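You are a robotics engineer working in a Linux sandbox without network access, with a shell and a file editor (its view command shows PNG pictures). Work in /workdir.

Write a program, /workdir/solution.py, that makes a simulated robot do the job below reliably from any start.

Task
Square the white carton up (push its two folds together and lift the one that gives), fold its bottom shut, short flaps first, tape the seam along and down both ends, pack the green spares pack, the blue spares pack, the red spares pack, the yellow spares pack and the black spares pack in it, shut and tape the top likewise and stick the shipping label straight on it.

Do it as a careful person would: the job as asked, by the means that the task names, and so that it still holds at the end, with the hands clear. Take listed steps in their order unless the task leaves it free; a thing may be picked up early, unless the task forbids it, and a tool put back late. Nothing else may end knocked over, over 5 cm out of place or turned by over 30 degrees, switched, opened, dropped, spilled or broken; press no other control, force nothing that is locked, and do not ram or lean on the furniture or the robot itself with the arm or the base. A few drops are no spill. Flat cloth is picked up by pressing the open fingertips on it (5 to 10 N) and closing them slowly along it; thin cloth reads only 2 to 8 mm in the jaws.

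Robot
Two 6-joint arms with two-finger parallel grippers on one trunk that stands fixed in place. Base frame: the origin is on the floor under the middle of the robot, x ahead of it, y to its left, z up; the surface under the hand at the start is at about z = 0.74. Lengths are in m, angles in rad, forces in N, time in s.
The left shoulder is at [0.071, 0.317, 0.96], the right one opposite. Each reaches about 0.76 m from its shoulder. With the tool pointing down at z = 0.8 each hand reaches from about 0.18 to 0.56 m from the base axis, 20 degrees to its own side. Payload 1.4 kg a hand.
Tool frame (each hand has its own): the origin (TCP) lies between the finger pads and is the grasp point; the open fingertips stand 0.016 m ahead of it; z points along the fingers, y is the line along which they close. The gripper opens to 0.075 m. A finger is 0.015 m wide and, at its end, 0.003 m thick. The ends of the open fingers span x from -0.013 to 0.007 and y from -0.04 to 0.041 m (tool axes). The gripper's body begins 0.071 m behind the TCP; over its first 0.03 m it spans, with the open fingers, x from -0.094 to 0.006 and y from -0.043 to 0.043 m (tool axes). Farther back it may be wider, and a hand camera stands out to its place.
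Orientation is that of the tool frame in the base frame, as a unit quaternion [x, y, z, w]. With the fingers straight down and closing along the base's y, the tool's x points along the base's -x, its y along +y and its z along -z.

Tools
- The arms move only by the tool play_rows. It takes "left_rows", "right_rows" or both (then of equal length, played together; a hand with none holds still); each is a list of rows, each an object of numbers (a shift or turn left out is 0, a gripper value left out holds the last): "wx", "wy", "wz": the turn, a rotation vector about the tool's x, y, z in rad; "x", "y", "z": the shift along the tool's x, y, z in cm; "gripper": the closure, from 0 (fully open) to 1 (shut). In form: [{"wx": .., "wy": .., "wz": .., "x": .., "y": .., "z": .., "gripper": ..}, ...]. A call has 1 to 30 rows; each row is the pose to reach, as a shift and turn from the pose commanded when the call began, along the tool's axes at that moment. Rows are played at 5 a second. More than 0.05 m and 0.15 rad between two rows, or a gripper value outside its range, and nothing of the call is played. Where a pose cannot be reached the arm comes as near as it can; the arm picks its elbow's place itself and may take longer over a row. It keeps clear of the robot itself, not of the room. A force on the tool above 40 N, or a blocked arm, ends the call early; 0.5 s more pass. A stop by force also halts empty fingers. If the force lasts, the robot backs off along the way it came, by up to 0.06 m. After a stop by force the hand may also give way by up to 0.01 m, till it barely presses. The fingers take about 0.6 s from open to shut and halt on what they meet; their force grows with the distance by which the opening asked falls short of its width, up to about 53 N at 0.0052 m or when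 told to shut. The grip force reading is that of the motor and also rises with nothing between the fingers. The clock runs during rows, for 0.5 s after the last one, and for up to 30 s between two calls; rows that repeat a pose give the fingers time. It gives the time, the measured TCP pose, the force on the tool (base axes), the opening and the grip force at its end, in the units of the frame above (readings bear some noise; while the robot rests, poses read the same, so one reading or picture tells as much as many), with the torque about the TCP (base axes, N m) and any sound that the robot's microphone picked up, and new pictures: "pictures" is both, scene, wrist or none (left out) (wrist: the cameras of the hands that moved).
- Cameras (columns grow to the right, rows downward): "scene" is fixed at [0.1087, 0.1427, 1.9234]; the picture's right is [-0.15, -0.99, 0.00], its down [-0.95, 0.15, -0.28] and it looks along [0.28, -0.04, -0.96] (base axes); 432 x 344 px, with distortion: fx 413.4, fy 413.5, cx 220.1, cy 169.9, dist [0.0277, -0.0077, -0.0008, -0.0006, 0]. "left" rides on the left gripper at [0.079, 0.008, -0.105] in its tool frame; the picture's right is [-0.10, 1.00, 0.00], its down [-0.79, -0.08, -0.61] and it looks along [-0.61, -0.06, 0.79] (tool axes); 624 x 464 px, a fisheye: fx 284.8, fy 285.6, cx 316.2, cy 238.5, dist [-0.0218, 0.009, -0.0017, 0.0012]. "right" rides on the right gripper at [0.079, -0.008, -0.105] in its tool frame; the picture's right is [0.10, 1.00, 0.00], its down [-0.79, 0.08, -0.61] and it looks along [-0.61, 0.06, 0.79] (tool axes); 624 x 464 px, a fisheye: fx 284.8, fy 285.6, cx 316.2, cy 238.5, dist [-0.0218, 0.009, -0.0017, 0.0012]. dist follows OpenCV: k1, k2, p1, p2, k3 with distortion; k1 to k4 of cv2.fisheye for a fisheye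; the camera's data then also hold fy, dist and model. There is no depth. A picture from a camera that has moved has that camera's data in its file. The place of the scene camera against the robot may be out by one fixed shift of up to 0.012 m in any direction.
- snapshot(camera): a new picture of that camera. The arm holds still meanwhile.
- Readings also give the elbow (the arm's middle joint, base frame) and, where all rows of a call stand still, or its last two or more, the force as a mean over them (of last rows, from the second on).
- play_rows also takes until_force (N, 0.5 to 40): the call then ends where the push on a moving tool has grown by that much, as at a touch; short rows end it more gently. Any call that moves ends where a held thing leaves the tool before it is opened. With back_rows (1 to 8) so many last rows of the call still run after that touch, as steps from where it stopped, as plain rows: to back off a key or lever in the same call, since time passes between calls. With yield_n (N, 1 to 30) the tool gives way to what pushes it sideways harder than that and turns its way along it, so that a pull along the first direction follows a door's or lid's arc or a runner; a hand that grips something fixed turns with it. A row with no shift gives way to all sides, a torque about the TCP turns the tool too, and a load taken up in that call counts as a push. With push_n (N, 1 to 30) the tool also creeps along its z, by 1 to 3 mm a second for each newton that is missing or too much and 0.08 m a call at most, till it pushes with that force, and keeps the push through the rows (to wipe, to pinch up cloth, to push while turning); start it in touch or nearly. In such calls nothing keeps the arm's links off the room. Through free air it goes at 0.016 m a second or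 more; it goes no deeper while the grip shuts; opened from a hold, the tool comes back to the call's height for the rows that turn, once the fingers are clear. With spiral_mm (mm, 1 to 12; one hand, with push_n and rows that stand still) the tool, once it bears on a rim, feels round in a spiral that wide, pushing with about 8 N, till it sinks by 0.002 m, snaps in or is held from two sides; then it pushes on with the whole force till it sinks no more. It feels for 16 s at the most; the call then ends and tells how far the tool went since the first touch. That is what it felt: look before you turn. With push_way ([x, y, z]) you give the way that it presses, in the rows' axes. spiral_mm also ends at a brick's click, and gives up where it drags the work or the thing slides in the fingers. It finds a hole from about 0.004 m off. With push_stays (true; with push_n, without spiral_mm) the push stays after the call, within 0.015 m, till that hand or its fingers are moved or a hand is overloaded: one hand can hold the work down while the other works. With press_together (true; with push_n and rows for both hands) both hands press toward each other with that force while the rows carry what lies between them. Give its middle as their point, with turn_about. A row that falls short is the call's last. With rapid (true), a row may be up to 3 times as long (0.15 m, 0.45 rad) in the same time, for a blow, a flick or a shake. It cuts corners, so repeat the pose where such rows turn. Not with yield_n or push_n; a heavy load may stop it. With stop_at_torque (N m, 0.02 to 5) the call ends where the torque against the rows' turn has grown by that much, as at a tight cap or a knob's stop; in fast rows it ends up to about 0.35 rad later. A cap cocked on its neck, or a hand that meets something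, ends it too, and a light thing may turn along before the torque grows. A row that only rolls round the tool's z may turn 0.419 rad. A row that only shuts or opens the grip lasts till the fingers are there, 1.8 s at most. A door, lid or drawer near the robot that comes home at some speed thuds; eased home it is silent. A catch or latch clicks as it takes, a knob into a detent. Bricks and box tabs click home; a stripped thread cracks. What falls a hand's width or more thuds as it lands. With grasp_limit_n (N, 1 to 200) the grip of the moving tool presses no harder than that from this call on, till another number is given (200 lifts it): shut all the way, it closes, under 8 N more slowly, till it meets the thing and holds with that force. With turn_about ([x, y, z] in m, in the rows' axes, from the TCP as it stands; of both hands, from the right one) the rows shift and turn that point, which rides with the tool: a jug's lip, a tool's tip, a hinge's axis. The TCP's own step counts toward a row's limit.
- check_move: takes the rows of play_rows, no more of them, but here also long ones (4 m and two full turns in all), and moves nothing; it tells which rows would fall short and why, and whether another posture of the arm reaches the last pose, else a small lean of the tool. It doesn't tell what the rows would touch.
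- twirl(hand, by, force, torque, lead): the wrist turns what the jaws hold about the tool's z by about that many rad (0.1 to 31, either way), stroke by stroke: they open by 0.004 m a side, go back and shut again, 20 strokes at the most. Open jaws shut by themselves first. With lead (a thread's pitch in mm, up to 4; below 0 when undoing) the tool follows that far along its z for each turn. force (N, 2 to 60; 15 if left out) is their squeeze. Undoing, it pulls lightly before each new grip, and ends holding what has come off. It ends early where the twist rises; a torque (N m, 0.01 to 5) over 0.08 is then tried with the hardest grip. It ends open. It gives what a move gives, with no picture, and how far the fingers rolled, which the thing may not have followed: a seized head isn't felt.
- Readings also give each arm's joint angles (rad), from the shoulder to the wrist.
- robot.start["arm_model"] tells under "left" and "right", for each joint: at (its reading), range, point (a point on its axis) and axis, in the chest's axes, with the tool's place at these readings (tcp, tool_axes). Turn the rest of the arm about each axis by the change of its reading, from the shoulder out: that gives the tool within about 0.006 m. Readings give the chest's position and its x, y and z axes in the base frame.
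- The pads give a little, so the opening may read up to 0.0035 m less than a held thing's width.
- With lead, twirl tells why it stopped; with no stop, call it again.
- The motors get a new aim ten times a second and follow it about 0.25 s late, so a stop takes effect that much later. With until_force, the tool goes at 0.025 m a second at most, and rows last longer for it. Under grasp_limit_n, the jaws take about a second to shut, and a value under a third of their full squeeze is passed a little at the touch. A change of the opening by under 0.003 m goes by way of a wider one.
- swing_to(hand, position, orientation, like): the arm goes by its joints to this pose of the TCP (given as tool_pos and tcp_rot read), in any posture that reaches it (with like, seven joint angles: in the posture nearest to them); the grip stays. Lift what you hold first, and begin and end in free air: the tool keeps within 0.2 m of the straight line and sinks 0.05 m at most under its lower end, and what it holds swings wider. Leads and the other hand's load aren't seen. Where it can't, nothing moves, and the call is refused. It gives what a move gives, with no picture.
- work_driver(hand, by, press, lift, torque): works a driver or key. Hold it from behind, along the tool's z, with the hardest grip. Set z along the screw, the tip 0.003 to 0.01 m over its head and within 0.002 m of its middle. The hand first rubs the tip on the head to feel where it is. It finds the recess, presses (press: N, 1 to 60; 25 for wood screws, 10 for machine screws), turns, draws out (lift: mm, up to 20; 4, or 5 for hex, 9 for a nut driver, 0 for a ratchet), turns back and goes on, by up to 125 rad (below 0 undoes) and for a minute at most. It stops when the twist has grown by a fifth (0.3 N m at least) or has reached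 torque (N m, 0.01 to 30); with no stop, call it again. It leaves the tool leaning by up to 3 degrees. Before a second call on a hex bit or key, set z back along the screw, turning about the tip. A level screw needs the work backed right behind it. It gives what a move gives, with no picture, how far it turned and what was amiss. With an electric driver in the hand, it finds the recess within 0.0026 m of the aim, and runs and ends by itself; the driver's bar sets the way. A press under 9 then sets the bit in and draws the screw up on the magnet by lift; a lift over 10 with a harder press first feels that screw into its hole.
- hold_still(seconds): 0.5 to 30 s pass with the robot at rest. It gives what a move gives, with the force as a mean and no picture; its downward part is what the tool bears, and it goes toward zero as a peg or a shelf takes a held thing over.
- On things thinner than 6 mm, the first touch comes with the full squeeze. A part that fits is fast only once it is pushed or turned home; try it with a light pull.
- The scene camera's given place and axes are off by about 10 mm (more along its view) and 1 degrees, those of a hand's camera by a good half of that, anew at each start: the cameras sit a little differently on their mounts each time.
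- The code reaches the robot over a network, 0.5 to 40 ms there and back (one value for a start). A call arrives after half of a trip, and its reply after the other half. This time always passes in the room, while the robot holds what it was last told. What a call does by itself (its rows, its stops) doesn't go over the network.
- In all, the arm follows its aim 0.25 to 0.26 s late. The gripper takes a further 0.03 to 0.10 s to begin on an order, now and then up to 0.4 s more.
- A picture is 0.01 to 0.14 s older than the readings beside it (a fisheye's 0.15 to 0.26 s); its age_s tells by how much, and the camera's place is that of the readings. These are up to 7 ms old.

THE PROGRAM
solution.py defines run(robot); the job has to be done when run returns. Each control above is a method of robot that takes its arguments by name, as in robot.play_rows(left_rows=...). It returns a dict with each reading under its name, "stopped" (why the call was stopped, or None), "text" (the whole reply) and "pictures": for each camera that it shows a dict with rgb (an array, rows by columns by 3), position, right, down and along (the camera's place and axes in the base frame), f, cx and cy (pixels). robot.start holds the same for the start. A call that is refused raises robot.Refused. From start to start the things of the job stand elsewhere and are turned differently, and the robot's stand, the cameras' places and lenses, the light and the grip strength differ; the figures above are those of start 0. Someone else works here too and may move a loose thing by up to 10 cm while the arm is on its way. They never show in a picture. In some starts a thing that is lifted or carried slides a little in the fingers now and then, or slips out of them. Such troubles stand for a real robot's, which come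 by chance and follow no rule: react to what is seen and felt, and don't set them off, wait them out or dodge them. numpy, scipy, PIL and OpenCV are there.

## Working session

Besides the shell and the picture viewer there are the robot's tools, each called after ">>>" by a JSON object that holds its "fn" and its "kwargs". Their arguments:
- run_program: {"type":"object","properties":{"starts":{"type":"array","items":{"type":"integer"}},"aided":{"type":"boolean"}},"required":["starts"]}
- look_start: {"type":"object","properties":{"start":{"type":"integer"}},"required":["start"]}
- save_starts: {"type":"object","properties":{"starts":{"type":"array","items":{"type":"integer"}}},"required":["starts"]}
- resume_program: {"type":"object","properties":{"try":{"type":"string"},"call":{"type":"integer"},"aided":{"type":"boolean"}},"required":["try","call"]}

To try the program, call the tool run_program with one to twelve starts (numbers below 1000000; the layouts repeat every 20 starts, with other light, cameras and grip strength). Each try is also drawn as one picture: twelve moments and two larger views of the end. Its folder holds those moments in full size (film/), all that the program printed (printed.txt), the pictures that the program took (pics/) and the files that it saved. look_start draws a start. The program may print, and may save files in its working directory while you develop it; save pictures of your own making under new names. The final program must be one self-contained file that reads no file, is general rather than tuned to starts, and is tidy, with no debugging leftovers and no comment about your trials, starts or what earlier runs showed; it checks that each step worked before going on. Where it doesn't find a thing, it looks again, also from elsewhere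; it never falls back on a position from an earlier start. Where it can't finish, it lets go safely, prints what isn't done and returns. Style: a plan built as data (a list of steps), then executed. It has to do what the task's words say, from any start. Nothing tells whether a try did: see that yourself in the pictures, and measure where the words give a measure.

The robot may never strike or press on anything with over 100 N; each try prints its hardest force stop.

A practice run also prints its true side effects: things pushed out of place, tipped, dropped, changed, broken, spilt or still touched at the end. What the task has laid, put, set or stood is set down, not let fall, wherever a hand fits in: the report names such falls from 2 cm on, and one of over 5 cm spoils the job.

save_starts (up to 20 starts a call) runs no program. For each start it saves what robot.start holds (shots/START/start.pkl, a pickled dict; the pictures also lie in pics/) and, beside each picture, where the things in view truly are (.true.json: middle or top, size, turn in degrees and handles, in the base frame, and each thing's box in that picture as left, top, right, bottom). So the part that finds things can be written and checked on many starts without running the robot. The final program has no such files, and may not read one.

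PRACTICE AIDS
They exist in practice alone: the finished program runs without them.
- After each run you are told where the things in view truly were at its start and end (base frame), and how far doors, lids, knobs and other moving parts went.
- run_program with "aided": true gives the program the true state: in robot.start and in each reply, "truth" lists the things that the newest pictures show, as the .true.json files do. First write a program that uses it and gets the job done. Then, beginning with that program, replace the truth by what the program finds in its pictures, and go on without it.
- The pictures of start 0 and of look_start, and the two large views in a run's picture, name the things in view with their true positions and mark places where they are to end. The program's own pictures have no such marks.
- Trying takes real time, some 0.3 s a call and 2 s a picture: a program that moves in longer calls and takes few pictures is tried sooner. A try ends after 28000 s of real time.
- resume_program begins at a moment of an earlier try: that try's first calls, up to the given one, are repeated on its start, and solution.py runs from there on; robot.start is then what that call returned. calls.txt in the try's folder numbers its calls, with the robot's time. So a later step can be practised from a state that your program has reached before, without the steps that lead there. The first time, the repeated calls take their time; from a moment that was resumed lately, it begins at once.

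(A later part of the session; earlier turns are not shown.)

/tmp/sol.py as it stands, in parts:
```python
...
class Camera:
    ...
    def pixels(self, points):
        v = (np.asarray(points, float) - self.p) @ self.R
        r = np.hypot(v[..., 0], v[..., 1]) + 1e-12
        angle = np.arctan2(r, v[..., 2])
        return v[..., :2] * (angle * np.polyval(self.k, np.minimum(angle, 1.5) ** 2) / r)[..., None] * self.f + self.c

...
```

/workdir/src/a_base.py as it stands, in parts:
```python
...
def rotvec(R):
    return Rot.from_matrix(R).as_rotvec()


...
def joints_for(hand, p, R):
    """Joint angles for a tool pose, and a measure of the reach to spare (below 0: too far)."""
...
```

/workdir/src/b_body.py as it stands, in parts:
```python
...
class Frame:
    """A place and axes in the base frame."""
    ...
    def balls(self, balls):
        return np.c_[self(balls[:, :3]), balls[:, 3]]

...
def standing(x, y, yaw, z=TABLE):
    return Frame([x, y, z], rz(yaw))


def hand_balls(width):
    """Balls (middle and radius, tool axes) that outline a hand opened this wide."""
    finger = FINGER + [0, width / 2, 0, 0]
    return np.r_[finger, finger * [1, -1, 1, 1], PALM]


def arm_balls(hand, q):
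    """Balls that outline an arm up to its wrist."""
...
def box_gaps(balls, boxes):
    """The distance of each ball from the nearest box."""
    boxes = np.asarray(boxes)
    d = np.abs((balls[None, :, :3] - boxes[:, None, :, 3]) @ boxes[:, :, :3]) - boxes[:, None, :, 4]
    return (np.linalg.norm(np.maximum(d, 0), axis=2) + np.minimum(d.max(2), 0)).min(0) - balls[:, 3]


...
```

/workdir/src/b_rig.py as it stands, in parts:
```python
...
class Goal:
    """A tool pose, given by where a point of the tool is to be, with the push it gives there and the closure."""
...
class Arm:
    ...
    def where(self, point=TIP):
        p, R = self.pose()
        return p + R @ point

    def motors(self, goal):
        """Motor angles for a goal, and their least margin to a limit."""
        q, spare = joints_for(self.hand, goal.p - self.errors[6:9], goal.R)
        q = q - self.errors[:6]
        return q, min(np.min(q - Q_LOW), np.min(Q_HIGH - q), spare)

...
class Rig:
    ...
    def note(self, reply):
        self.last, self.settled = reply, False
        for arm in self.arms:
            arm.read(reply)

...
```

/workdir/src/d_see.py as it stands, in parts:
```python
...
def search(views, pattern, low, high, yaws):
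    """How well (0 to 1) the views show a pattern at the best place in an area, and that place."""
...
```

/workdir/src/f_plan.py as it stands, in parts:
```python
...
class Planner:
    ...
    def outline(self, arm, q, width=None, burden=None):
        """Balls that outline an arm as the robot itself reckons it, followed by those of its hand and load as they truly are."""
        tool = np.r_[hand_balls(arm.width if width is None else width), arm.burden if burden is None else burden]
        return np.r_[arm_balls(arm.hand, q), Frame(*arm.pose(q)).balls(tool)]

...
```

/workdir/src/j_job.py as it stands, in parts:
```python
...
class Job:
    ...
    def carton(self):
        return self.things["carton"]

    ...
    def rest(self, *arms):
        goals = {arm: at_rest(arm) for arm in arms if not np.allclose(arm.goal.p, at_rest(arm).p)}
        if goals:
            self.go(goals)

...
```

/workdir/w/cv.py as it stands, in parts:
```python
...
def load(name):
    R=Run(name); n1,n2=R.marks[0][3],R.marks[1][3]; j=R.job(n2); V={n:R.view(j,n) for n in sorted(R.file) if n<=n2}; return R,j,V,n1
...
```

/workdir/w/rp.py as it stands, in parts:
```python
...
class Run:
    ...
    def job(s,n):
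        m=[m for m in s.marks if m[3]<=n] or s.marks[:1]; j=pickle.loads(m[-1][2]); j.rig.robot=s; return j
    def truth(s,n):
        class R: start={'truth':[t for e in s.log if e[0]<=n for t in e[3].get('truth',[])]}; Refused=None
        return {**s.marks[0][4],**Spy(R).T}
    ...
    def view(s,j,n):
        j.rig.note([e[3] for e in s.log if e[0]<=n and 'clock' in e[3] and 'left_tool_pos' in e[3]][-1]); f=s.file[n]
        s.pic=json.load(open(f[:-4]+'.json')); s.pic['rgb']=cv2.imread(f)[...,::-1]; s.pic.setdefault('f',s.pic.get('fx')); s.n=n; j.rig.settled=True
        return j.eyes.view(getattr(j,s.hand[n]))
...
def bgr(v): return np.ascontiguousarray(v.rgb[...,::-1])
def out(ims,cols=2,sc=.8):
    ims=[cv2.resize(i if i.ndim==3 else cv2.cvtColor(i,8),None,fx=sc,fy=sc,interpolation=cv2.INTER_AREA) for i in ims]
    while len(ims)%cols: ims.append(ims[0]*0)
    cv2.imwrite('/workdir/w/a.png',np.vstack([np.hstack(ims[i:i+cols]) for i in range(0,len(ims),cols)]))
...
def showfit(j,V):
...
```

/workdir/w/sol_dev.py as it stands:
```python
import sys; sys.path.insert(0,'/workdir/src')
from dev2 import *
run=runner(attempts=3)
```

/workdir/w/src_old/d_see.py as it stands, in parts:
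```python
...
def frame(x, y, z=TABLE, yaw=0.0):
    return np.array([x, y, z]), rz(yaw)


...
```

```bash
cd /workdir; cat w/tw.py w/rp.py w/pics.py; tail -42 runs/090_start43/trace.txt | cut -c1-220
```

```text
"""trace with truth of walls: tw.py run from to [names]"""
import sys,pickle,glob,re
d=sorted(glob.glob(f'/workdir/runs/{sys.argv[1]}*'))[-1]
L=pickle.load(open(d+'/log.pkl','rb')); tr={}
for l in open(d+'/trace.txt'):
    m=re.match(r'#(\d+) t=(.*)',l)
    if m: tr[int(m[1])]=re.sub(r'\[ +','[',re.sub(' +',' ',m[2]))[:150]
only=sys.argv[4] if len(sys.argv)>4 else ''
last={}
for n,nm,kw,r in L:
    if int(sys.argv[2])<=n<=int(sys.argv[3]):
        T={t['name'].replace('white carton ',''):t for t in r.get('truth',[])}
        now={''.join(w[0] for w in k.split()):'%.0f'%abs(t['now']) for k,t in sorted(T.items()) if 'now' in t and only in k}
        if 'inside' in T: now['in']='%s %.0f'%(T['inside']['top'],T['inside']['yaw']+90)
        if 'shipping label' in T and only=='lab': t=T['shipping label']; now['lab']='%s %.0f t%.0f'%(t['centre'],t['yaw'],t.get('tilt',0))
        ch={k:v for k,v in now.items() if last.get(k)!=v}; last.update(now)
        if n in tr or ch: print(n,tr.get(n,nm),'|',*[f'{k}={v}' for k,v in ch.items()])
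"""offline replay of a run's views"""
import sys; sys.path[:0]=['/workdir/src','/workdir/w']
from dev2 import *
import json
class Run:
    def __init__(s,name):
        s.d=d=sorted(glob.glob(f'/workdir/runs/{name}*'))[-1]; s.log=pickle.load(open(d+'/log.pkl','rb')); s.marks=pickle.load(open(d+'/job.pkl','rb'))
        snaps=[e for e in s.log if e[1]=='snapshot']; fs=sorted(glob.glob(d+'/pics/*.png'),key=lambda f:int(os.path.basename(f).split('_')[0]))[-len(snaps):]
        s.file={e[0]:f for e,f in zip(snaps,fs)}; s.hand={e[0]:e[2]['camera'] for e in snaps}
    def job(s,n):
        m=[m for m in s.marks if m[3]<=n] or s.marks[:1]; j=pickle.loads(m[-1][2]); j.rig.robot=s; return j
    def truth(s,n):
        class R: start={'truth':[t for e in s.log if e[0]<=n for t in e[3].get('truth',[])]}; Refused=None
        return {**s.marks[0][4],**Spy(R).T}
    def snapshot(s,camera): return {'pictures':{camera:s.pic}}
    def view(s,j,n):
        j.rig.note([e[3] for e in s.log if e[0]<=n and 'clock' in e[3] and 'left_tool_pos' in e[3]][-1]); f=s.file[n]
        s.pic=json.load(open(f[:-4]+'.json')); s.pic['rgb']=cv2.imread(f)[...,::-1]; s.pic.setdefault('f',s.pic.get('fx')); s.n=n; j.rig.settled=True
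        return j.eyes.view(getattr(j,s.hand[n]))
def wire(im,v,corners,col):
    for a,b in corners[v.silhouette(corners)]: cv2.polylines(im,[np.int32(v.pixels(np.linspace(a,b,12))*8)],0,col,1,cv2.LINE_AA,3)
def bgr(v): return np.ascontiguousarray(v.rgb[...,::-1])
def out(ims,cols=2,sc=.8):
    ims=[cv2.resize(i if i.ndim==3 else cv2.cvtColor(i,8),None,fx=sc,fy=sc,interpolation=cv2.INTER_AREA) for i in ims]
    while len(ims)%cols: ims.append(ims[0]*0)
    cv2.imwrite('/workdir/w/a.png',np.vstack([np.hstack(ims[i:i+cols]) for i in range(0,len(ims),cols)]))
def true_pack(T,c): p=make_pack(c); p.frame=standing(*T[c]['centre'][:2],rad(T[c]['yaw'])); return p
def showfit(j,V):
    ims=[]; C=j.carton
    filled=[corners_of(box,0.012) for name,thing in j.things.items() if name!='table' for box in thing.boxes()]
    tt=j.things["table"].frame(block([*(TABLE_SIZE - 0.08), 0], [*TABLE_SIZE / 2, 0]))
    for v in V:
        im=bgr(v); o=C.outlines[0]
        ins=v.within(C.frame(C.solids[0]))&v.clear; tn=v.maps['table'].astype(int)-v.maps['wall']
        if C.raised(): ins&=~v.cover(np.vstack(C.raised()))
        bes=v.cover(tt)&v.cover(C.frame(resting((0.5,0.7,0.3))))&~v.cover(*filled)&v.clear
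        im[(ins&(tn>100))>0]=(0,255,0); im[(bes&(tn<-150))>0]=(255,0,255)
        wire(im,v,C.frame(o[0]),(0,0,255)); e,r=v.edges(C.frame,o,6)
        for u in v.pixels(v.p+r@v.R.T): cv2.circle(im,np.int32(u+.5).tolist(),1,(255,255,0),-1)
        ims.append(im)
    return ims
"""pics.py run n1 n2 ... (snapshot call numbers; negative = from the end)"""
from rp import *
d=sorted(glob.glob(f'/workdir/runs/{sys.argv[1]}*'))[-1]; R=Run(sys.argv[1]); K=sorted(R.file)
a=[x for x in sys.argv[2:] if x[0]!='s']; sc=[float(x[1:]) for x in sys.argv[2:] if x[0]=='s']
out([cv2.imread(R.file[K[int(n)] if int(n)<0 else int(n)]) for n in a],cols=min(len(a),3 if len(a)>4 else 2),sc=(sc or [.7])[0])
#436 t=856 stand_by:247 L e[-2  1 -1] F[4 0 2] w0.0 m0.57  
#438 t=865 tape_seam:278 R e[ 6 14  0] F[-2 -5  4] w21.8 m0.43  
#439 t=869 tape_seam:279 L e[-1  4 -3] F[0 0 0] w0.0 m0.74  
#440 t=871 tape_seam:280 L e[-4  6 -3] F[-1  4 24] w0.0 m0.84  
#442 t=880 roll:253 R e[-1  3  3] F[-4 -9 -2] w21.8 m0.20 L e[-4  5 -3] F[-3  5 22] w0.0 m0.84 rip, snap, rip 
#443 t=881 tape_seam:282 L e[ 0  3 -4] F[ 0  0 -2] w0.0 m0.74  
#444 t=885 stand_by:247 L e[-5  3 -2] F[-1  0  1] w0.0 m0.57  
#445 t=888 tape_seam:284 R e[3 4 6] F[-4 -7 -3] w21.8 m0.43 snap 
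#447 t=896 put:76 R e[-7 -3  1] F[ 0  1 -3] w21.8 m0.53  
#448 t=897 put:77 R e[-4 -1  2] F[ 0  0 -3] w21.8 m0.48  
#449 t=898 put:79 R e[-1  0  0] F[0 0 0] w46.8 m0.48  
#450 t=899 put:80 R e[ 3  0 -2] F[-1  1 -2] w46.8 m0.61  
#452 t=906 locate:100 L e[ 0 -1 -2] F[-3 -2  2] w0.0 m0.33 R e[ 0  1 -1] F[-1  2  0] w46.8 m0.18  
   fit [142.] 2   #455 misfit 0.000 upright 90 [ 0.47 -0.08] -1.7
   taped 1.00
== 20 tape the top  box(+8 -1 -1.7) lab(-0 -0 +0.1) gun(+2 -1 -0.4) btf=90 bw=90 ftf=90 lbf=90 ltf=90 lw=90 rtf=90 rw=90
#456 t=910 clamp:85 L e[-3 -4  4] F[-4  1  1] w59.6 m0.17 R e[-3  3  1] F[-2  0  1] w59.8 m0.49  
   #459 misfit 0.009 upright 90 [ 0.47 -0.08] -1.7
#460 t=912 clamp:87 L e[-1 -2  2] F[2 8 1] w59.6 m0.11 R e[-2  1 -2] F[ 0 -9  1] w59.8 m0.41  
#461 t=917 unclamp:92 L e[-1 -2  2] F[ 3  0 -3] w59.6 m0.43 R e[1 4 2] F[ 3  1 -2] w59.8 m0.15  
#462 t=919 locate:100 L e[ 1  0 -2] F[1 1 1] w59.6 m0.27 R e[ 2  3 -1] F[ 0  1 -1] w59.8 m0.49  
   fit [135.] 2   #465 misfit 0.000 upright 90 [0.441 0.04 ] 0.2
TROUBLE the carton has not got to its place
#467 t=927 rest:31 L e[ 1  0 -1] F[-2  0 -2] w59.6 m0.19 R e[ 1  1 -1] F[ 0 -1 -1] w59.8 m0.16  
#469 t=932 locate:100 L e[-1 -1 -2] F[-1  0  2] w59.6 m0.51 R e[-2  2 -2] F[-1  0  2] w59.8 m0.31  
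   fit [134.] 2   #472 misfit 0.000 upright 90 [0.442 0.037] 0.4
#473 t=936 clamp:85 L e[-2 -2  3] F[-4  0  1] w59.6 m0.42 R e[-3  4  1] F[-3 -1  2] w59.8 m0.21  
   #476 misfit 0.005 upright 90 [0.442 0.037] 0.4
#477 t=938 clamp:87 L e[ 0 -1  1] F[-3 10  1] w59.6 m0.33 R e[-1  1  0] F[ -3 -10   1] w59.8 m0.13  
#478 t=941 unclamp:92 L e[-1 -3  3] F[ 0  0 -1] w59.6 m0.43 R e[0 4 0] F[ 2  1 -2] w59.8 m0.15  
#479 t=943 locate:100 L e[ 2 -1 -4] F[2 2 0] w59.6 m0.27 R e[ 1  1 -3] F[ 1  0 -2] w59.8 m0.49  
   fit [136.] 2   #482 misfit 0.000 upright 90 [0.441 0.04 ] 0.3
TROUBLE the carton has not got to its place
#484 t=950 rest:31 L e[ 0 -1  0] F[-3  2 -2] w59.6 m0.19 R e[ 0  2 -1] F[ 1 -1 -2] w59.8 m0.16  
#486 t=956 locate:100 L e[-2  0 -1] F[0 0 1] w59.6 m0.51 R e[-1 -1 -2] F[0 0 1] w59.8 m0.31  
   fit [132.] 2   #489 misfit 0.000 upright 90 [0.442 0.038] 0.4
#490 t=959 clamp:85 L e[-4 -3  2] F[-2  0  1] w59.6 m0.42 R e[-2 -1  2] F[-1  0  1] w59.8 m0.21  
   #493 misfit 0.005 upright 90 [0.442 0.038] 0.4
#494 t=962 clamp:87 L e[-2  0  1] F[ 2  7 -1] w59.6 m0.34 R e[0 1 3] F[ -2 -11   1] w59.8 m0.13  
#495 t=965 unclamp:92 L e[-1 -3  2] F[ 1 -1 -2] w59.6 m0.43 R e[0 4 3] F[ 3  1 -2] w59.8 m0.15  
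#496 t=967 locate:100 L e[-1 -1 -2] F[1 1 1] w59.6 m0.27 R e[ 2  0 -3] F[ 1  0 -2] w59.8 m0.49  
   fit [128.] 2   #499 misfit 0.000 upright 90 [0.44  0.043] 0.3
```

```bash
cd /workdir; cat > w/t.py <<'E'
from rp import *
R=Run('090_start43'); j=R.job(460); print({k:(c.frame.p[:2],round(np.degrees(c.frame.yaw))) for k,c in j.layout.stations.items()})
for n in (455,465,472,482): t=R.truth(n)['inside']; print(n,t['top'],t['yaw'])
j.things['carton']=j.carton.but(frame=standing(.441,.04,0)); ims=showfit(j,[R.view(j,n) for n in (464,465)])
R=Run('090_start41'); j=R.job(199); print(j.carton.frame.p,j.carton.slant,R.truth(199)['inside']); ims+=showfit(j,[R.view(j,n) for n in (198,199)])
out(ims)
E
python w/t.py; grep -n "misfit\|TROUBLE\|==" runs/090_start41/trace.txt | tail -22 | cut -c1-160 | grep -v "fit \["
```

```text
{'square': (array([0.44, 0.04]), 0), 'turn': (array([0.42, 0.  ]), 0), 'bottom': (array([ 0.47, -0.02]), 10), 'pack': (array([0.44, 0.08]), 0), 'top': (array([ 0.47, -0.08]), 0), 'label': (array([0.39, 0.04]), 0)}
455 [0.462, -0.079, 0.748] -90.0
465 [0.462, -0.079, 0.748] -90.0
472 [0.462, -0.079, 0.748] -90.0
482 [0.462, -0.079, 0.748] -90.0
[0.421 0.    0.74 ] 90 {'name': 'white carton inside', 'top': [0.419, 0.0, 0.921], 'size': [0.228, 0.158], 'yaw': -89.0, 'n': 0}
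260:== 5 turn the carton bottom up  box(+24 -36 -0.1) lab(-3 +3 +0.2)blu(+1 +4 -1.3)red(-1 +2 -0.3) gun(-8 -10 +10.0)yel(+3 +2 +0.0)bla(+1 -3 -1.0)gre(+3 +2 +0.
262:   #199 misfit 0.105 on flaps 90 [0.421 0.   ] 0.9
263:TROUBLE the carton was not where it had been
274:   #209 misfit 0.500 on flaps 90 [ 0.42 -0.  ] 1.0
275:TROUBLE the carton was not where it had been
286:   #219 misfit 3.000 on flaps 90 [0.421 0.001] 0.9
```

View /workdir/w/a.png

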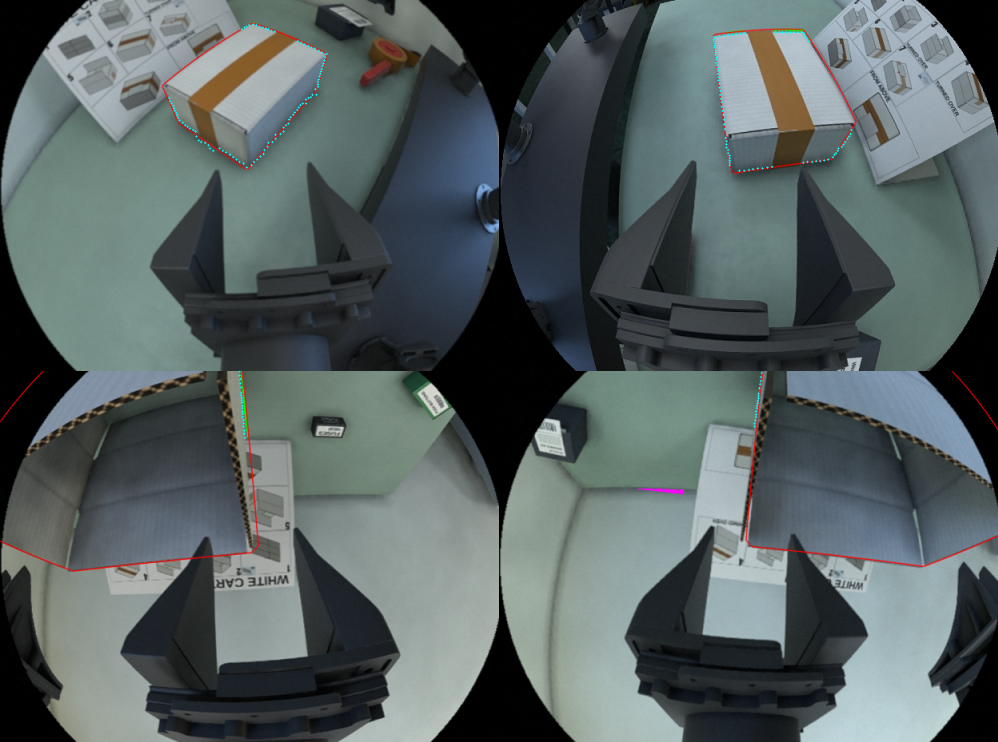

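```bash
cd /workdir; python w/tw.py 090_start45 105 175 wall | cut -c1-190 | head -50
```

```text
105 play_rows | bw=178 lw=2 rw=2 in=[0.317, 0.139, 0.828] -12
106 175 find_tube:9 L e[1 0 -1] F[2 1 -1] w63.5 m0.28 R e[-2 1 -2] F[1 1 2] w46.8 m0.52  |
110 181 pry_open:40 L e[1 -1 1] F[-1 0 1] w0.0 m0.62 R e[0 0 1] F[-2 -1 2] w0.0 m0.87  |
114 184 back_up:17 L e[-2 1 0] F[-1 1 11] w0.0 m0.76 R e[-1 -1 -1] F[0 -1 2] w0.0 m0.82  |
115 185 back_up:21 L e[-2 0 0] F[2 0 -2] w0.0 m0.76  |
116 186 squeeze:28 L e[-2 -1 1] F[3 7 -2] w0.0 m0.78 R e[3 1 0] F[-3 -7 2] w0.0 m0.86  | in=[0.317, 0.14, 0.828] -12
117 187 squeeze:28 L e[-3 -7 3] F[7 24 0] w0.0 m0.78 R e[8 7 2] F[-7 -27 0] w0.0 m0.87  | bw=175 lw=5 rw=5
118 192 squeeze:28 L e[0 -2 0] F[0 4 -1] w0.0 m0.70 R e[3 5 2] F[-1 -4 2] w0.0 m0.82  | bw=116 lw=64 rw=64 in=[0.315, 0.137, 0.831] -13
119 194 squeeze:28 L e[-1 -4 1] F[-3 -1 0] w0.0 m0.65 R e[5 7 1] F[-3 -4 -1] w0.0 m0.79  | bw=99 lw=81 rw=81 in=[0.313, 0.134, 0.833] -13
120 hold_still | in=[0.313, 0.133, 0.834] -13
121 205 squeeze:28 L e[-1 -2 0] F[3 1 -2] w0.0 m0.78 R e[-3 -1 0] F[-1 0 2] w0.0 m0.87  | bw=163 lw=17 rw=17 in=[0.312, 0.138, 0.828] -12
122 207 pry_open:49 L e[0 -1 -1] F[0 -1 -3] w0.0 m0.66 R e[-2 -2 -1] F[3 1 0] w0.0 m0.82  |
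123 212 find_tube:9 L e[-3 -1 -1] F[2 1 -1] w0.0 m0.27 R e[0 0 0] F[1 -1 -1] w0.0 m0.53  |
127 218 square_up:62 L e[0 -1 -1] F[-3 -1 1] w0.0 m0.60 R e[-1 1 0] F[0 0 2] w44.6 m0.54  |
131 221 back_up:17 L e[-2 0 0] F[-1 3 12] w0.0 m0.74 R e[-2 0 -1] F[-1 -1 2] w44.6 m0.51  |
132 222 back_up:21 L e[-3 -1 0] F[0 0 0] w0.0 m0.74  |
133 223 square_up:64 R e[-1 -1 -1] F[1 -1 1] w22.0 m0.51  | bw=164 lw=16 rw=16
134 227 squeeze:28 L e[1 1 -3] F[-2 2 0] w0.0 m0.67 R e[2 1 -1] F[-2 -5 1] w22.6 m0.75  | bw=117 lw=63 rw=63 in=[0.318, 0.147, 0.83] -13
135 play_rows | bw=105 lw=75 rw=75 in=[0.361, 0.069, 0.83] -9
136 swing_to | bw=101 lw=79 rw=79 in=[0.363, 0.059, 0.83] -10
137 232 squeeze:28 L e[0 0 0] F[0 1 -1] w0.0 m0.76 R e[0 0 0] F[0 -1 0] w21.1 m0.75 stopped (right hand): the held thing left the tool; the commanded pose | in=[0.37, 0.048, 0.832] -7
138 swing_to | bw=102 lw=78 rw=78 in=[0.37, 0.05, 0.831] -7
139 234 let_go:103 L e[1 3 -2] F[-3 0 0] w7.7 m0.76  | bw=100 lw=80 rw=80 in=[0.37, 0.046, 0.832] -7
140 236 let_go:106 L e[2 2 -2] F[1 0 -2] w8.1 m0.55  | bw=128 lw=52 rw=52 in=[0.374, 0.118, 0.836] -6
141 swing_to | bw=156 lw=24 rw=24 in=[0.378, 0.115, 0.828] -8
142 238 let_go:103 R e[-1 0 0] F[1 0 0] w28.8 m0.75  |
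143 241 let_go:106 R e[1 0 -1] F[1 0 -2] w28.8 m0.43  |
144 243 rest:31 L e[-1 -3 -2] F[1 0 1] w8.1 m0.20 R e[0 2 0] F[2 -1 1] w28.8 m0.19  |
146 249 find_tube:9 L e[-3 -1 -2] F[0 0 1] w8.1 m0.49 R e[-2 2 -3] F[-3 3 1] w28.8 m0.40  |
150 252 find_tube:9 L e[1 0 -1] F[3 3 -1] w8.1 m0.51 R e[1 1 -2] F[1 -2 -1] w28.8 m0.45  |
154 258 square_up:62 L e[1 -1 2] F[-4 -1 1] w0.0 m0.55 R e[0 1 2] F[-3 1 0] w45.0 m0.74  |
158 261 back_up:17 L e[-2 2 -1] F[-3 1 11] w0.0 m0.68 R e[-1 0 0] F[0 -1 1] w45.0 m0.75  |
159 262 back_up:21 L e[-3 1 0] F[3 0 1] w0.0 m0.68  |
160 263 square_up:64 R e[-1 1 0] F[2 -1 1] w22.3 m0.75  | bw=158 lw=22 rw=22 in=[0.378, 0.117, 0.829] -8
161 play_rows | bw=156 lw=24 rw=24 in=[0.377, 0.121, 0.828] -8
162 swing_to | bw=162 lw=18 rw=18 in=[0.381, 0.128, 0.834] -9
163 swing_to | bw=150 lw=30 rw=30 in=[0.38, 0.119, 0.829] -8
164 play_rows | bw=138 lw=42 rw=42 in=[0.379, 0.118, 0.829] -8
165 269 squeeze:28 L e[0 0 0] F[-2 0 0] w0.0 m0.68 R e[0 0 0] F[0 0 0] w33.8 m0.69 stopped (right hand): the held thing left the tool; the commanded pose  | bw=143 lw=37 rw=37 in=[0.379, 0.1
166 swing_to | bw=140 lw=40 rw=40 in=[0.378, 0.124, 0.831] -8
167 271 let_go:103 L e[0 0 2] F[-1 0 1] w8.1 m0.68  | bw=136 lw=44 rw=44 in=[0.377, 0.116, 0.829] -8
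168 274 let_go:106 L e[1 1 0] F[5 2 -1] w8.1 m0.33  | bw=137 lw=43 rw=43 in=[0.377, 0.116, 0.828] -8
170 277 rest:31 L e[-2 -2 0] F[1 0 1] w8.1 m0.20 R e[4 1 -2] F[-1 1 -2] w21.1 m0.19  | bw=155 lw=25 rw=25 in=[0.378, 0.116, 0.828] -8
172 282 find_tube:9 L e[-2 -1 -2] F[-1 -1 1] w8.1 m0.52 R e[-3 1 -2] F[0 0 2] w21.1 m0.45  |
```

```bash
cd /workdir; python w/tw.py 090_start46 85 175 "left wall" | cut -c1-170 | grep -v "rest:\|find_tube" | head -44; cat > w/t.py <<'E'
from rp import *
R=Run('090_start46'); j=R.job(100)
for n,nm,kw,r in R.log:
    if 'would meet' in r['text']:
        print(n,re.findall(r'[^;]*would meet[^;]*',r['text'])[0][-200:]); j.rig.note(r)
        for a in j.arms:
            B=j.planner.outline(a,a.q); g=box_gaps(B[2:],TRUNK); print(a.hand,a.q,g.argmin()+2,g.min(),B[g.argmin()+2],a.errors[:6])
E
python w/t.py
```

```text
85 play_rows | lw=2 in=[0.351, 0.196, 0.828] 19
90 155 pry_open:40 L e[-2 -1 -1] F[0 1 0] w0.0 m0.36 R e[0 2 0] F[-5 -3 -1] w0.0 m0.74  |
94 158 back_up:17 L e[-8 -3 -1] F[-14 10 31] w0.0 m0.33 R e[-1 0 0] F[0 0 1] w0.0 m0.82  |
95 159 back_up:21 L e[-6 -4 0] F[-5 3 6] w0.0 m0.33  |
96 160 squeeze:28 L e[-1 -3 3] F[-2 5 -4] w0.0 m0.32 R e[-3 4 0] F[3 -4 1] w0.0 m0.79  | in=[0.354, 0.195, 0.829] 18
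97 162 squeeze:28 L e[-3 -10 2] F[-9 25 -1] w0.0 m0.32 R e[-2 12 3] F[6 -24 -1] w0.0 m0.78  | lw=5 in=[0.354, 0.194, 0.828] 19
98 167 squeeze:28 L e[-4 1 -4] F[-1 4 1] w0.0 m0.33 R e[5 -2 1] F[-1 -8 4] w0.0 m0.48  | lw=57 in=[0.354, 0.198, 0.829] 19
99 169 squeeze:28 L e[-4 -3 -2] F[-1 1 2] w0.0 m0.33 R e[-2 6 0] F[-5 -6 -1] w0.0 m0.35  | lw=80 in=[0.354, 0.191, 0.832] 19
100 hold_still | in=[0.355, 0.191, 0.832] 19
101 180 squeeze:28 L e[-2 -2 1] F[0 0 0] w0.0 m0.32 R e[0 -1 0] F[-1 -1 1] w0.0 m0.77  | lw=17 in=[0.354, 0.191, 0.828] 20
102 182 pry_open:49 L e[3 3 2] F[0 -1 -3] w0.0 m0.35 R e[-1 1 -3] F[4 3 -2] w0.0 m0.79  |
107 194 square_up:62 L e[-4 -2 -1] F[-1 1 2] w0.0 m0.36 R e[1 1 0] F[-6 1 1] w45.4 m0.49  |
111 197 back_up:17 L e[-8 -4 0] F[-16 11 31] w0.0 m0.34 R e[1 0 -1] F[-1 0 2] w45.4 m0.59  |
112 198 back_up:21 L e[-6 -4 0] F[-2 2 2] w0.0 m0.34  |
113 199 square_up:64 R e[1 0 -1] F[0 0 1] w21.2 m0.59  |
114 203 squeeze:28 L e[-5 3 -6] F[-2 4 1] w0.0 m0.33 R e[-1 1 0] F[2 -6 2] w26.3 m0.51  | lw=57 in=[0.354, 0.204, 0.834] 19
115 play_rows | lw=67 in=[0.362, 0.181, 0.833] 16
116 swing_to | lw=75 in=[0.37, 0.164, 0.831] 16
117 207 squeeze:28 L e[0 0 0] F[-1 0 -1] w0.0 m0.44 R e[0 0 0] F[3 -1 2] w22.0 m0.68 stopped (right hand): the held thing left the tool; the commanded pos | lw=70 in=[0.3
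118 swing_to | in=[0.368, 0.162, 0.832] 15
119 209 let_go:103 L e[-1 3 -2] F[-2 0 3] w7.9 m0.44  | lw=71 in=[0.368, 0.159, 0.832] 16
120 211 let_go:106 L e[2 4 -2] F[1 0 -3] w7.9 m0.57  | lw=51 in=[0.359, 0.212, 0.889] 12
121 swing_to | in=[0.359, 0.211, 0.889] 12
122 213 let_go:103 R e[0 0 -1] F[-5 -2 0] w29.2 m0.68  | lw=50 in=[0.363, 0.212, 0.89] 10
123 216 let_go:106 R e[0 0 -1] F[-1 0 -2] w29.2 m0.35  | lw=21 in=[0.336, 0.189, 0.828] 26
134 236 square_up:62 L e[-3 -4 0] F[1 2 -1] w0.0 m0.39 R e[1 2 1] F[-6 -1 0] w45.0 m0.23  |
138 238 back_up:17 L e[0 0 0] F[0 1 2] w0.0 m0.39 R e[0 0 0] F[6 1 0] w45.0 m0.26  |
140 240 let_go:103 L e[-2 -1 -1] F[0 1 2] w7.9 m0.39  |
141 243 let_go:106 L e[1 0 1] F[1 1 -1] w7.9 m0.64  |
153 264 square_up:62 L e[-4 -7 2] F[0 0 2] w0.0 m0.43 R e[-2 1 0] F[-6 -1 0] w45.0 m0.37  |
157 265 back_up:17 L e[0 0 0] F[-1 -1 2] w0.0 m0.42 R e[0 0 0] F[1 -1 0] w45.0 m0.41  |
138 t angles: [-0.606, 0.12, 0.0, 2.66, 0.024, 0.979, 0.192]
left_elbow: [0.1031, 0.3302, 1.222]
left hand out of reach, approached as far as the arm can: row 1 (row 1: the arm would meet the robot's body
left [ 0.605  0.12   2.662  0.023  0.591 -0.194] 43 0.022216003640370203 [0.18  0.317 0.884 0.018] [-0.006  0.002  0.     0.044 -0.011 -0.015]
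right [ 0.27   1.152  0.825  1.012 -0.803 -0.049] 2 0.08854158472889431 [ 0.195 -0.263  1.014  0.038] [ 0.007  0.013  0.008  0.059  0.    -0.038]
157  angles: [-0.6, 0.147, 0.0, 2.634, 0.049, 0.972, 0.166]
left_elbow: [0.1079, 0.3331, 1.2211]
left hand out of reach, approached as far as the arm can: row 1 (row 1: the arm would meet the robot's body
left [ 0.601  0.148  2.633  0.049  0.598 -0.165] 43 0.023944472203846785 [0.182 0.321 0.884 0.018] [-0.006  0.002  0.     0.044 -0.011 -0.015]
right [ 0.263  1.063  0.992  0.9   -0.804 -0.019] 2 0.09615885988474726 [ 0.191 -0.265  1.024  0.038] [ 0.007  0.013  0.008  0.059  0.    -0.038]
```

```bash
cd /workdir; cat > solution.py <<'E'
import sys; sys.path.insert(0,'/workdir/src')
from dev2 import *
def run(robot):
    job=Job(robot); job.things['unseen']=UNSEEN; job.rest(*job.arms); rng=np.random.default_rng(1); res=[]
    while len(res)<160:
        a=job.arms[len(res)%2]
        R=rz(rng.uniform(-1,1))@ry(rng.uniform(-.9,.4))@rx(rng.uniform(-1,1))@DOWN@rz(rng.uniform(-1.9,1.9))
        p=np.array([rng.uniform(.25,.45),a.side*rng.uniform(-.05,.55),rng.uniform(.75,.93)])
        P=[p-X*.004*k for k in range(29)]
        def g(p):
            q,m=a.motors(Goal(p,R)); return box_gaps(job.planner.outline(a,q)[2:],TRUNK).min(),m
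        G=[g(p) for p in P]
        if G[0][0]<.05 or min(x[0] for x in G)>0 : continue
        k=next(i for i,x in enumerate(G) if x[0]<0)
        if min(x[1] for x in G[:k+1])<.03: continue
        rows=[dict(zip(("x","y","z","wx","wy","wz"),map(float,[*(100*a.told[1].T@(p-a.told[0])),*rotvec(a.told[1].T@R)]))) for p in P]
        try: r=robot.check_move(**{a.hand+'_rows':rows})
        except robot.Refused as e: print(e); continue
        res.append((a.hand,P,R,r['text']))
    pickle.dump(res,open('res.pkl','wb')); print(res[0][3][:600]); print(res[1][3][:600])
E
```

```text
(no output)
```

>>> {"fn": "run_program", "kwargs": {"starts": [0], "aided": true}}

```text
start 0: the program ran to its end; ended at 14 s after 163 calls; force stops 0; side effects: none; picture: runs/091_start0/film.png
truly, at the start (base frame, m): white carton middle [0.366, 0.153, 0.742], turned -73.0 degrees; spares pack middle [0.649, 0.178, 0.76], turned 89.0 degrees; white carton inside top [0.323, 0.14, 0.828], turned -73.0 degrees; spares pack middle [0.455, 0.547, 0.756], turned 20.0 degrees; spares pack middle [0.442, 0.365, 0.753], turned -110.0 degrees; spares pack middle [0.551, 0.447, 0.755], turned -124.0 degrees; spares pack middle [0.594, 0.312, 0.752], turned -43.0 degrees; shipping label middle [0.622, -0.415, 0.815], turned -126.0 degrees; white carton back bottom flap middle [0.324, -0.037, 0.752], turned to 0.0 degrees (shut 90.0, open 0.0); white carton back wall middle [0.414, -0.01, 0.752], turned to 178.0 degrees (shut 90.0, open 0.0); white carton front bottom flap middle [0.276, 0.126, 0.742], turned to 0.0 degrees (shut 90.0, open 0.0); white carton left bottom flap middle [0.269, 0.161, 0.749], turned to 0.0 degrees (shut 90.0, open 0.0); white carton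 back top flap middle [0.504, 0.017, 0.752], turned to 0.0 degrees (shut 90.0, open 0.0); white carton left wall middle [0.356, 0.187, 0.749], turned to 2.0 degrees (shut 90.0, open 0.0); white carton front top flap middle [0.456, 0.18, 0.742], turned to 0.0 degrees (shut 90.0, open 0.0); red tape gun middle [0.463, -0.256, 0.769], turned 2.0 degrees
truly, at the end (base frame, m): white carton middle [0.366, 0.153, 0.742], turned -73.0 degrees; spares pack middle [0.649, 0.178, 0.76], turned 89.0 degrees; white carton inside top [0.323, 0.14, 0.828], turned -73.0 degrees; spares pack middle [0.455, 0.547, 0.756], turned 20.0 degrees; spares pack middle [0.442, 0.365, 0.753], turned -110.0 degrees; spares pack middle [0.551, 0.447, 0.755], turned -124.0 degrees; spares pack middle [0.594, 0.312, 0.752], turned -43.0 degrees; shipping label middle [0.622, -0.415, 0.815], turned -126.0 degrees; white carton left wall middle [0.356, 0.187, 0.749], turned to 2.0 degrees (shut 90.0, open 0.0); white carton left bottom flap middle [0.269, 0.161, 0.749], turned to 0.0 degrees (shut 90.0, open 0.0); white carton left top flap middle [0.442, 0.212, 0.749], turned to 0.0 degrees (shut 90.0, open 0.0); white carton front bottom flap middle [0.276, 0.126, 0.742], turned to 0.0 degrees (shut 90.0, open 0.0); red tape gun middle [0.463, -0.256, 0.769], turned 2.0 degrees; white carton front top flap middle [0.456, 0.18, 0.742], turned to 0.0 degrees (shut 90.0, open 0.0); white carton right bottom flap middle [0.338, -0.069, 0.745], turned to -0.0 degrees (shut 90.0, open 0.0); white carton back bottom flap middle [0.324, -0.037, 0.752], turned to 0.0 degrees (shut 90.0, open 0.0)
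truly, parts that move: white carton back bottom flap turns from 90 (shut) to 0 (open) degrees: 0 at the start, 0 to 0 on the way, 0 at the end; white carton back wall turns from 90 (shut) to 0 (open) degrees: 178 at the start, 178 to 178 on the way, 178 at the end; white carton front bottom flap turns from 90 (shut) to 0 (open) degrees: 0 at the start, 0 to 0 on the way, 0 at the end; white carton left bottom flap turns from 90 (shut) to 0 (open) degrees: 0 at the start, 0 to 0 on the way, 0 at the end; white carton back top flap turns from 90 (shut) to 0 (open) degrees: 0 at the start, 0 to 0 on the way, 0 at the end; white carton left wall turns from 90 (shut) to 0 (open) degrees: 2 at the start, 2 to 2 on the way, 2 at the end; white carton front top flap turns from 90 (shut) to 0 (open) degrees: 0 at the start, 0 to 0 on the way, 0 at the end; white carton left top flap turns from 90 (shut) to 0 (open) degrees: 0 at the start, 0 to 0 on the way, 0 at the end
every row is in reach
every row is in reach
```

```bash
cd /workdir; cp w/sol_dev.py solution.py; cat > w/t.py <<'E'
from rp import *
res=pickle.load(open('/workdir/runs/091_start0/res.pkl','rb')); by={}; k=0
for h,P,R,t in res:
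    def g(p):
        q=joints_for(h,p,R)[0]; B=np.r_[arm_balls(h,q),Frame(p,R).balls(hand_balls(.075))]; G=box_gaps(B[2:],TRUNK); return G.min(),G.argmin()+2,B[G.argmin()+2]
    m=re.search(r'row (\d+): ([^;)]*)',t)
    if m and 'meet' in t:
        v,i,b=g(P[int(m[1])-1]); by.setdefault((i,m[2][:40]),[]).append(round(v*1000))
    else:
        v,i,b=g(P[-1]); by.setdefault((i,'ok' if 'every' in t else 'other'),[]).append(round(v*1000))
        if 'every' not in t and k<2: print(t[:300]); k+=1
for k in sorted(by): print(k,sorted(by[k]))
E
python w/t.py
```

```text
right hand would fall short: row 1 (row 1: joint 4 at its end (1 is at the shoulder); short by 0.056 m and 1.833 rad; another posture of the arm reaches the last pose)
right hand would fall short: row 27, 28, 29 (row 27: joint 3 at its end (1 is at the shoulder); short by 0.006 m and 0.0 rad; no clear posture reaches the last pose from here; it does with the tool turned by [-0.175, 0.0, -0.192] rad about the base axes)
(np.int64(9), "the arm would meet the robot's body") [-22, -5, 3, 5, 8]
(np.int64(12), 'ok') [-17, -11]
(np.int64(12), "the arm would meet the robot's body") [-7]
(np.int64(13), 'ok') [-15, -11, -3]
(np.int64(14), "the arm would meet the robot's body") [-10]
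(np.int64(15), "the arm would meet the robot's body") [29, 44]
(np.int64(16), "the arm would meet the robot's body") [25]
(np.int64(17), "the arm would meet the robot's body") [1, 9, 14]
(np.int64(19), 'ok') [-17]
(np.int64(19), "the arm would meet the robot's body") [-9, -8, -1, 9, 14, 18, 25]
(np.int64(20), 'ok') [-5, -1]
(np.int64(21), 'ok') [-2]
(np.int64(21), "the arm would meet the robot's body") [13, 18, 32, 48]
(np.int64(22), 'ok') [-7, -6, -4]
(np.int64(23), 'ok') [-15]
(np.int64(24), 'ok') [-9]
(np.int64(27), "the arm would meet the robot's body") [-10, 1, 8, 9]
(np.int64(28), 'other') [-17]
(np.int64(28), "the arm would meet the robot's body") [6]
(np.int64(29), 'ok') [-14]
(np.int64(29), "the arm would meet the robot's body") [-1, 3, 5, 10, 12, 17, 21, 22, 24, 31, 35, 51]
(np.int64(30), "the arm would meet the robot's body") [15]
(np.int64(31), 'ok') [-22, -21, -6, -4, -3]
(np.int64(32), "the arm would meet the robot's body") [37]
(np.int64(34), "the arm would meet the robot's body") [35]
(np.int64(37), "the arm would meet the robot's body") [27]
(np.int64(39), 'ok') [-3]
(np.int64(39), "the arm would meet the robot's body") [-1, 14]
(np.int64(40), "the arm would meet the robot's body") [-5, 2, 10, 12, 29, 38, 39, 57]
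(np.int64(42), "the arm would meet the robot's body") [11]
(np.int64(43), 'ok') [-32, -31, -27, -27, -26, -24, -24, -24, -24, -24, -23, -23, -23, -22, -22, -21, -19, -16, -16, -15, -14, -13, -12, -10, -7, -7, -5, -5, -4, -3, -3, -2, -1, -1, -1, 0, 0]
(np.int64(43), 'other') [-24]
(np.int64(43), "the arm would meet the robot's body") [-28, -25, -24, -21, -21, -20, -20, -16, -15, -15, -13, -11, -9, -9, -8, -3, -2, -1, 2, 5, 7, 7, 8, 11, 12, 13, 13, 13, 14, 15, 16, 17, 18, 18, 18, 19, 20, 26, 27, 28, 32, 34, 36, 55]
```

```bash
cd /workdir; cat > w/t.py <<'E'
from rp import *
from scipy.optimize import minimize
res=pickle.load(open('/workdir/runs/091_start0/res.pkl','rb')); D=[]
dense=np.r_[hand_balls(.075),[[x,0,-.128,.007] for x in (.027,.065)],[[x,y,-.082,.011] for x in (-.064,-.044,-.024) for y in (-.033,.033)]]
for h,P,R,t in res:
    m=re.search(r'row (\d+): ([^;)]*)',t)
    if m and 'meet' not in t: continue
    p=P[int(m[1])-1] if m else P[-1]; q=joints_for(h,p,R)[0]
    if m and m[1]=='1': continue
    D.append((bool(m),np.r_[arm_balls(h,q),Frame(p,R).balls(dense)][5:]))
def gaps(v): return np.array([box_gaps(B,[BASE.box([2*v[0],2*v[1],v[3]-v[2]],[0,0,(v[2]+v[3])/2])]).min() for _,B in D])
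M=np.array([d[0] for d in D])
def cost(v): g=gaps(v)-v[4]; return np.sum(np.sqrt(np.where(M,g,np.minimum(g,0))**2+.003**2))
v=min((minimize(cost,[.14,y,.87,.9,.01],method='Nelder-Mead') for y in (.36,.4,.44)),key=lambda r:r.fun).x; print(v); g=gaps(v)-v[4]
print(np.sort(g[M]*1000).round().astype(int)); print(np.sort(g[~M]*1000).round().astype(int)[:12])
box=BASE.box([2*v[0],2*v[1],v[3]-v[2]],[0,0,(v[2]+v[3])/2])
for (m,B),x in zip(D,g):
    if m and x>.008: i=box_gaps(B,[box]).argmin(); print(i+5,B[i],round(x*1000))
E
python w/t.py
```

```text
[0.151 0.418 0.803 0.854 0.01 ]
[-12 -11 -11 -10 -10 -10  -9  -8  -8  -7  -6  -6  -5  -4  -4  -4  -3  -3  -3  -3  -3  -3  -2  -2  -2  -2  -2  -2  -2  -2  -2  -1  -1  -1  -1  -1  -1  -1  -1   0   0   0   0   0   0   0   0   0   0
   0   1   1   1   1   1   1   1   1   1   1   1   1   1   1   2   2   2   2   2   2   2   2   2   2   3   3   3   3   3   4   4   4   5   5   5   5   5   6   6   6   6   7   9  11  17  20  25  30
  62]
[-7 -5 -4 -3 -3 -3 -3 -1  0  0  1  1]
13 [ 0.111 -0.438  0.881  0.003] 20
43 [0.112 0.303 0.893 0.018] 11
12 [0.132 0.328 0.896 0.003] 30
43 [ 0.112 -0.317  0.898  0.018] 17
22 [ 0.213 -0.327  0.895  0.003] 62
15 [0.18  0.366 0.879 0.004] 25
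22 [0.172 0.305 0.858 0.003] 9
```

```bash
cd /workdir; ls runs/090_start46/film | head -20; python -c "
import cv2,glob
f=sorted(glob.glob('runs/090_start46/film/*.png')); ims=[cv2.imread(x) for x in f[-2:]]; print([i.shape for i in ims]); cv2.imwrite('w/a.png',cv2.hconcat([cv2.resize(i,(560,420)) for i in ims]))"
```

```text
00_0s.png
01_21s.png
02_34s.png
03_55s.png
04_67s.png
05_86s.png
06_118s.png
07_147s.png
08_167s.png
09_205s.png
10_230s.png
11_265s.png
[(400, 640, 3), (400, 640, 3)]
```

View /workdir/w/a.png

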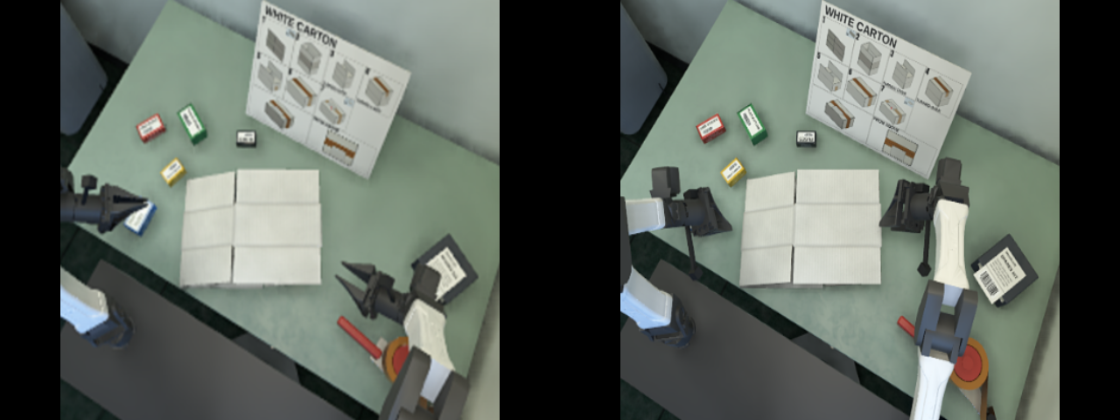

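```bash
cd /workdir; cat > w/t.py <<'E'
from rp import *
R=Run('090_start43'); j=R.job(460); ims=[]
for n in (464,465):
    v=R.view(j,n); im=cv2.convertScaleAbs(bgr(v),alpha=1.8)
    for (x,z),c in (((.14,.9),(0,0,255)),((.14,.87),(0,0,255)),((.151,.854),(0,255,0)),((.151,.803),(0,255,255))):
        for u in v.pixels(np.array([[x,y,z] for y in np.linspace(-.418,.418,40)])): cv2.circle(im,np.int32(u).tolist(),1,c,-1)
    ims.append(im)
out(ims)
E
python w/t.py
```

```text
(no output)
```

View /workdir/w/a.png

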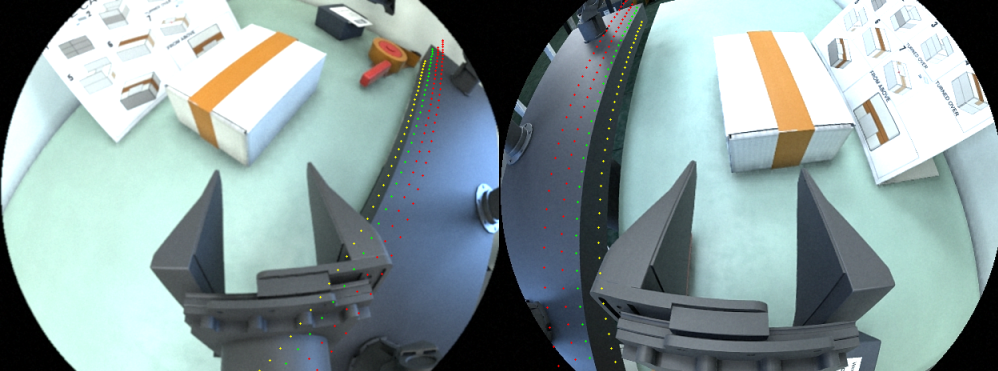

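```bash
cd /workdir; python w/tw.py 090_start41 115 145 "left wall" | cut -c1-170 | grep -v "rest:" | head -20
```

```text
115 play_rows | lw=2 in=[0.221, 0.048, 0.828] 0
116 170 find_tube:9 L e[-1 -1 -2] F[2 1 1] w74.6 m0.34 R e[-1 1 -1] F[-1 1 2] w46.8 m0.31  |
120 176 pry_open:40 L e[-1 -1 1] F[-2 0 1] w0.0 m0.82 R e[-4 1 0] F[0 0 -2] w0.0 m0.67  |
124 180 back_up:17 L e[-2 2 -1] F[2 1 12] w0.0 m0.80 R e[-2 -1 0] F[0 0 1] w0.0 m0.62  |
125 180 back_up:21 L e[-4 1 0] F[4 -1 -3] w0.0 m0.80  |
126 181 squeeze:28 L e[4 1 0] F[-3 10 1] w0.0 m0.80 R e[0 -4 1] F[-2 -10 1] w0.0 m0.63  | in=[0.221, 0.046, 0.829] 0
127 183 squeeze:28 L e[6 -4 0] F[2 28 1] w0.0 m0.80 R e[5 1 0] F[-1 -28 0] w0.0 m0.64  | lw=5 in=[0.222, 0.046, 0.828] 0
128 188 squeeze:28 L e[5 -13 6] F[-3 0 2] w0.0 m0.84 R e[6 14 1] F[1 -1 -2] w0.0 m0.61  | lw=2 in=[0.226, 0.025, 0.828] 1
129 190 squeeze:28 L e[4 -10 5] F[-3 -1 2] w0.0 m0.83 R e[6 11 1] F[-3 -1 0] w0.0 m0.58  |
131 201 squeeze:28 L e[3 -2 -1] F[2 0 0] w0.0 m0.80 R e[-3 0 0] F[0 -1 2] w0.0 m0.66  |
132 202 pry_open:49 L e[3 0 0] F[2 0 -2] w0.0 m0.80 R e[-1 -1 0] F[2 1 -2] w0.0 m0.64  |
133 208 find_tube:9 L e[-1 -1 0] F[2 1 -1] w0.0 m0.32 R e[-2 1 -1] F[0 -1 -2] w0.0 m0.32  |
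137 214 square_up:62 L e[-3 0 2] F[0 0 2] w0.0 m0.62 R e[-6 7 9] F[-2 1 10] w43.9 m0.79  |
141 217 back_up:17 L e[-4 3 0] F[0 3 13] w0.0 m0.60 R e[-22 17 32] F[4 -12 34] w42.6 m0.79  | in=[0.226, 0.033, 0.828] 0
142 217 back_up:21 L e[-3 2 1] F[2 2 -2] w0.0 m0.60  | in=[0.227, 0.033, 0.829] 0
143 218 square_up:64 R e[-19 11 21] F[1 -7 20] w19.5 m0.79  | in=[0.227, 0.034, 0.829] 0
144 224 squeeze:28 L e[-4 17 -7] F[0 17 9] w0.0 m0.61 R e[28 -51 -34] F[5 -31 4] w22.9 m0.73  | lw=4 in=[0.238, 0.062, 0.854] 7
145 231 squeeze:28 L e[1 0 0] F[-4 1 1] w0.0 m0.70 R e[-5 10 10] F[-6 -2 5] w20.3 m0.67  | lw=101 in=[0.402, 0.038, 0.835] -2
```

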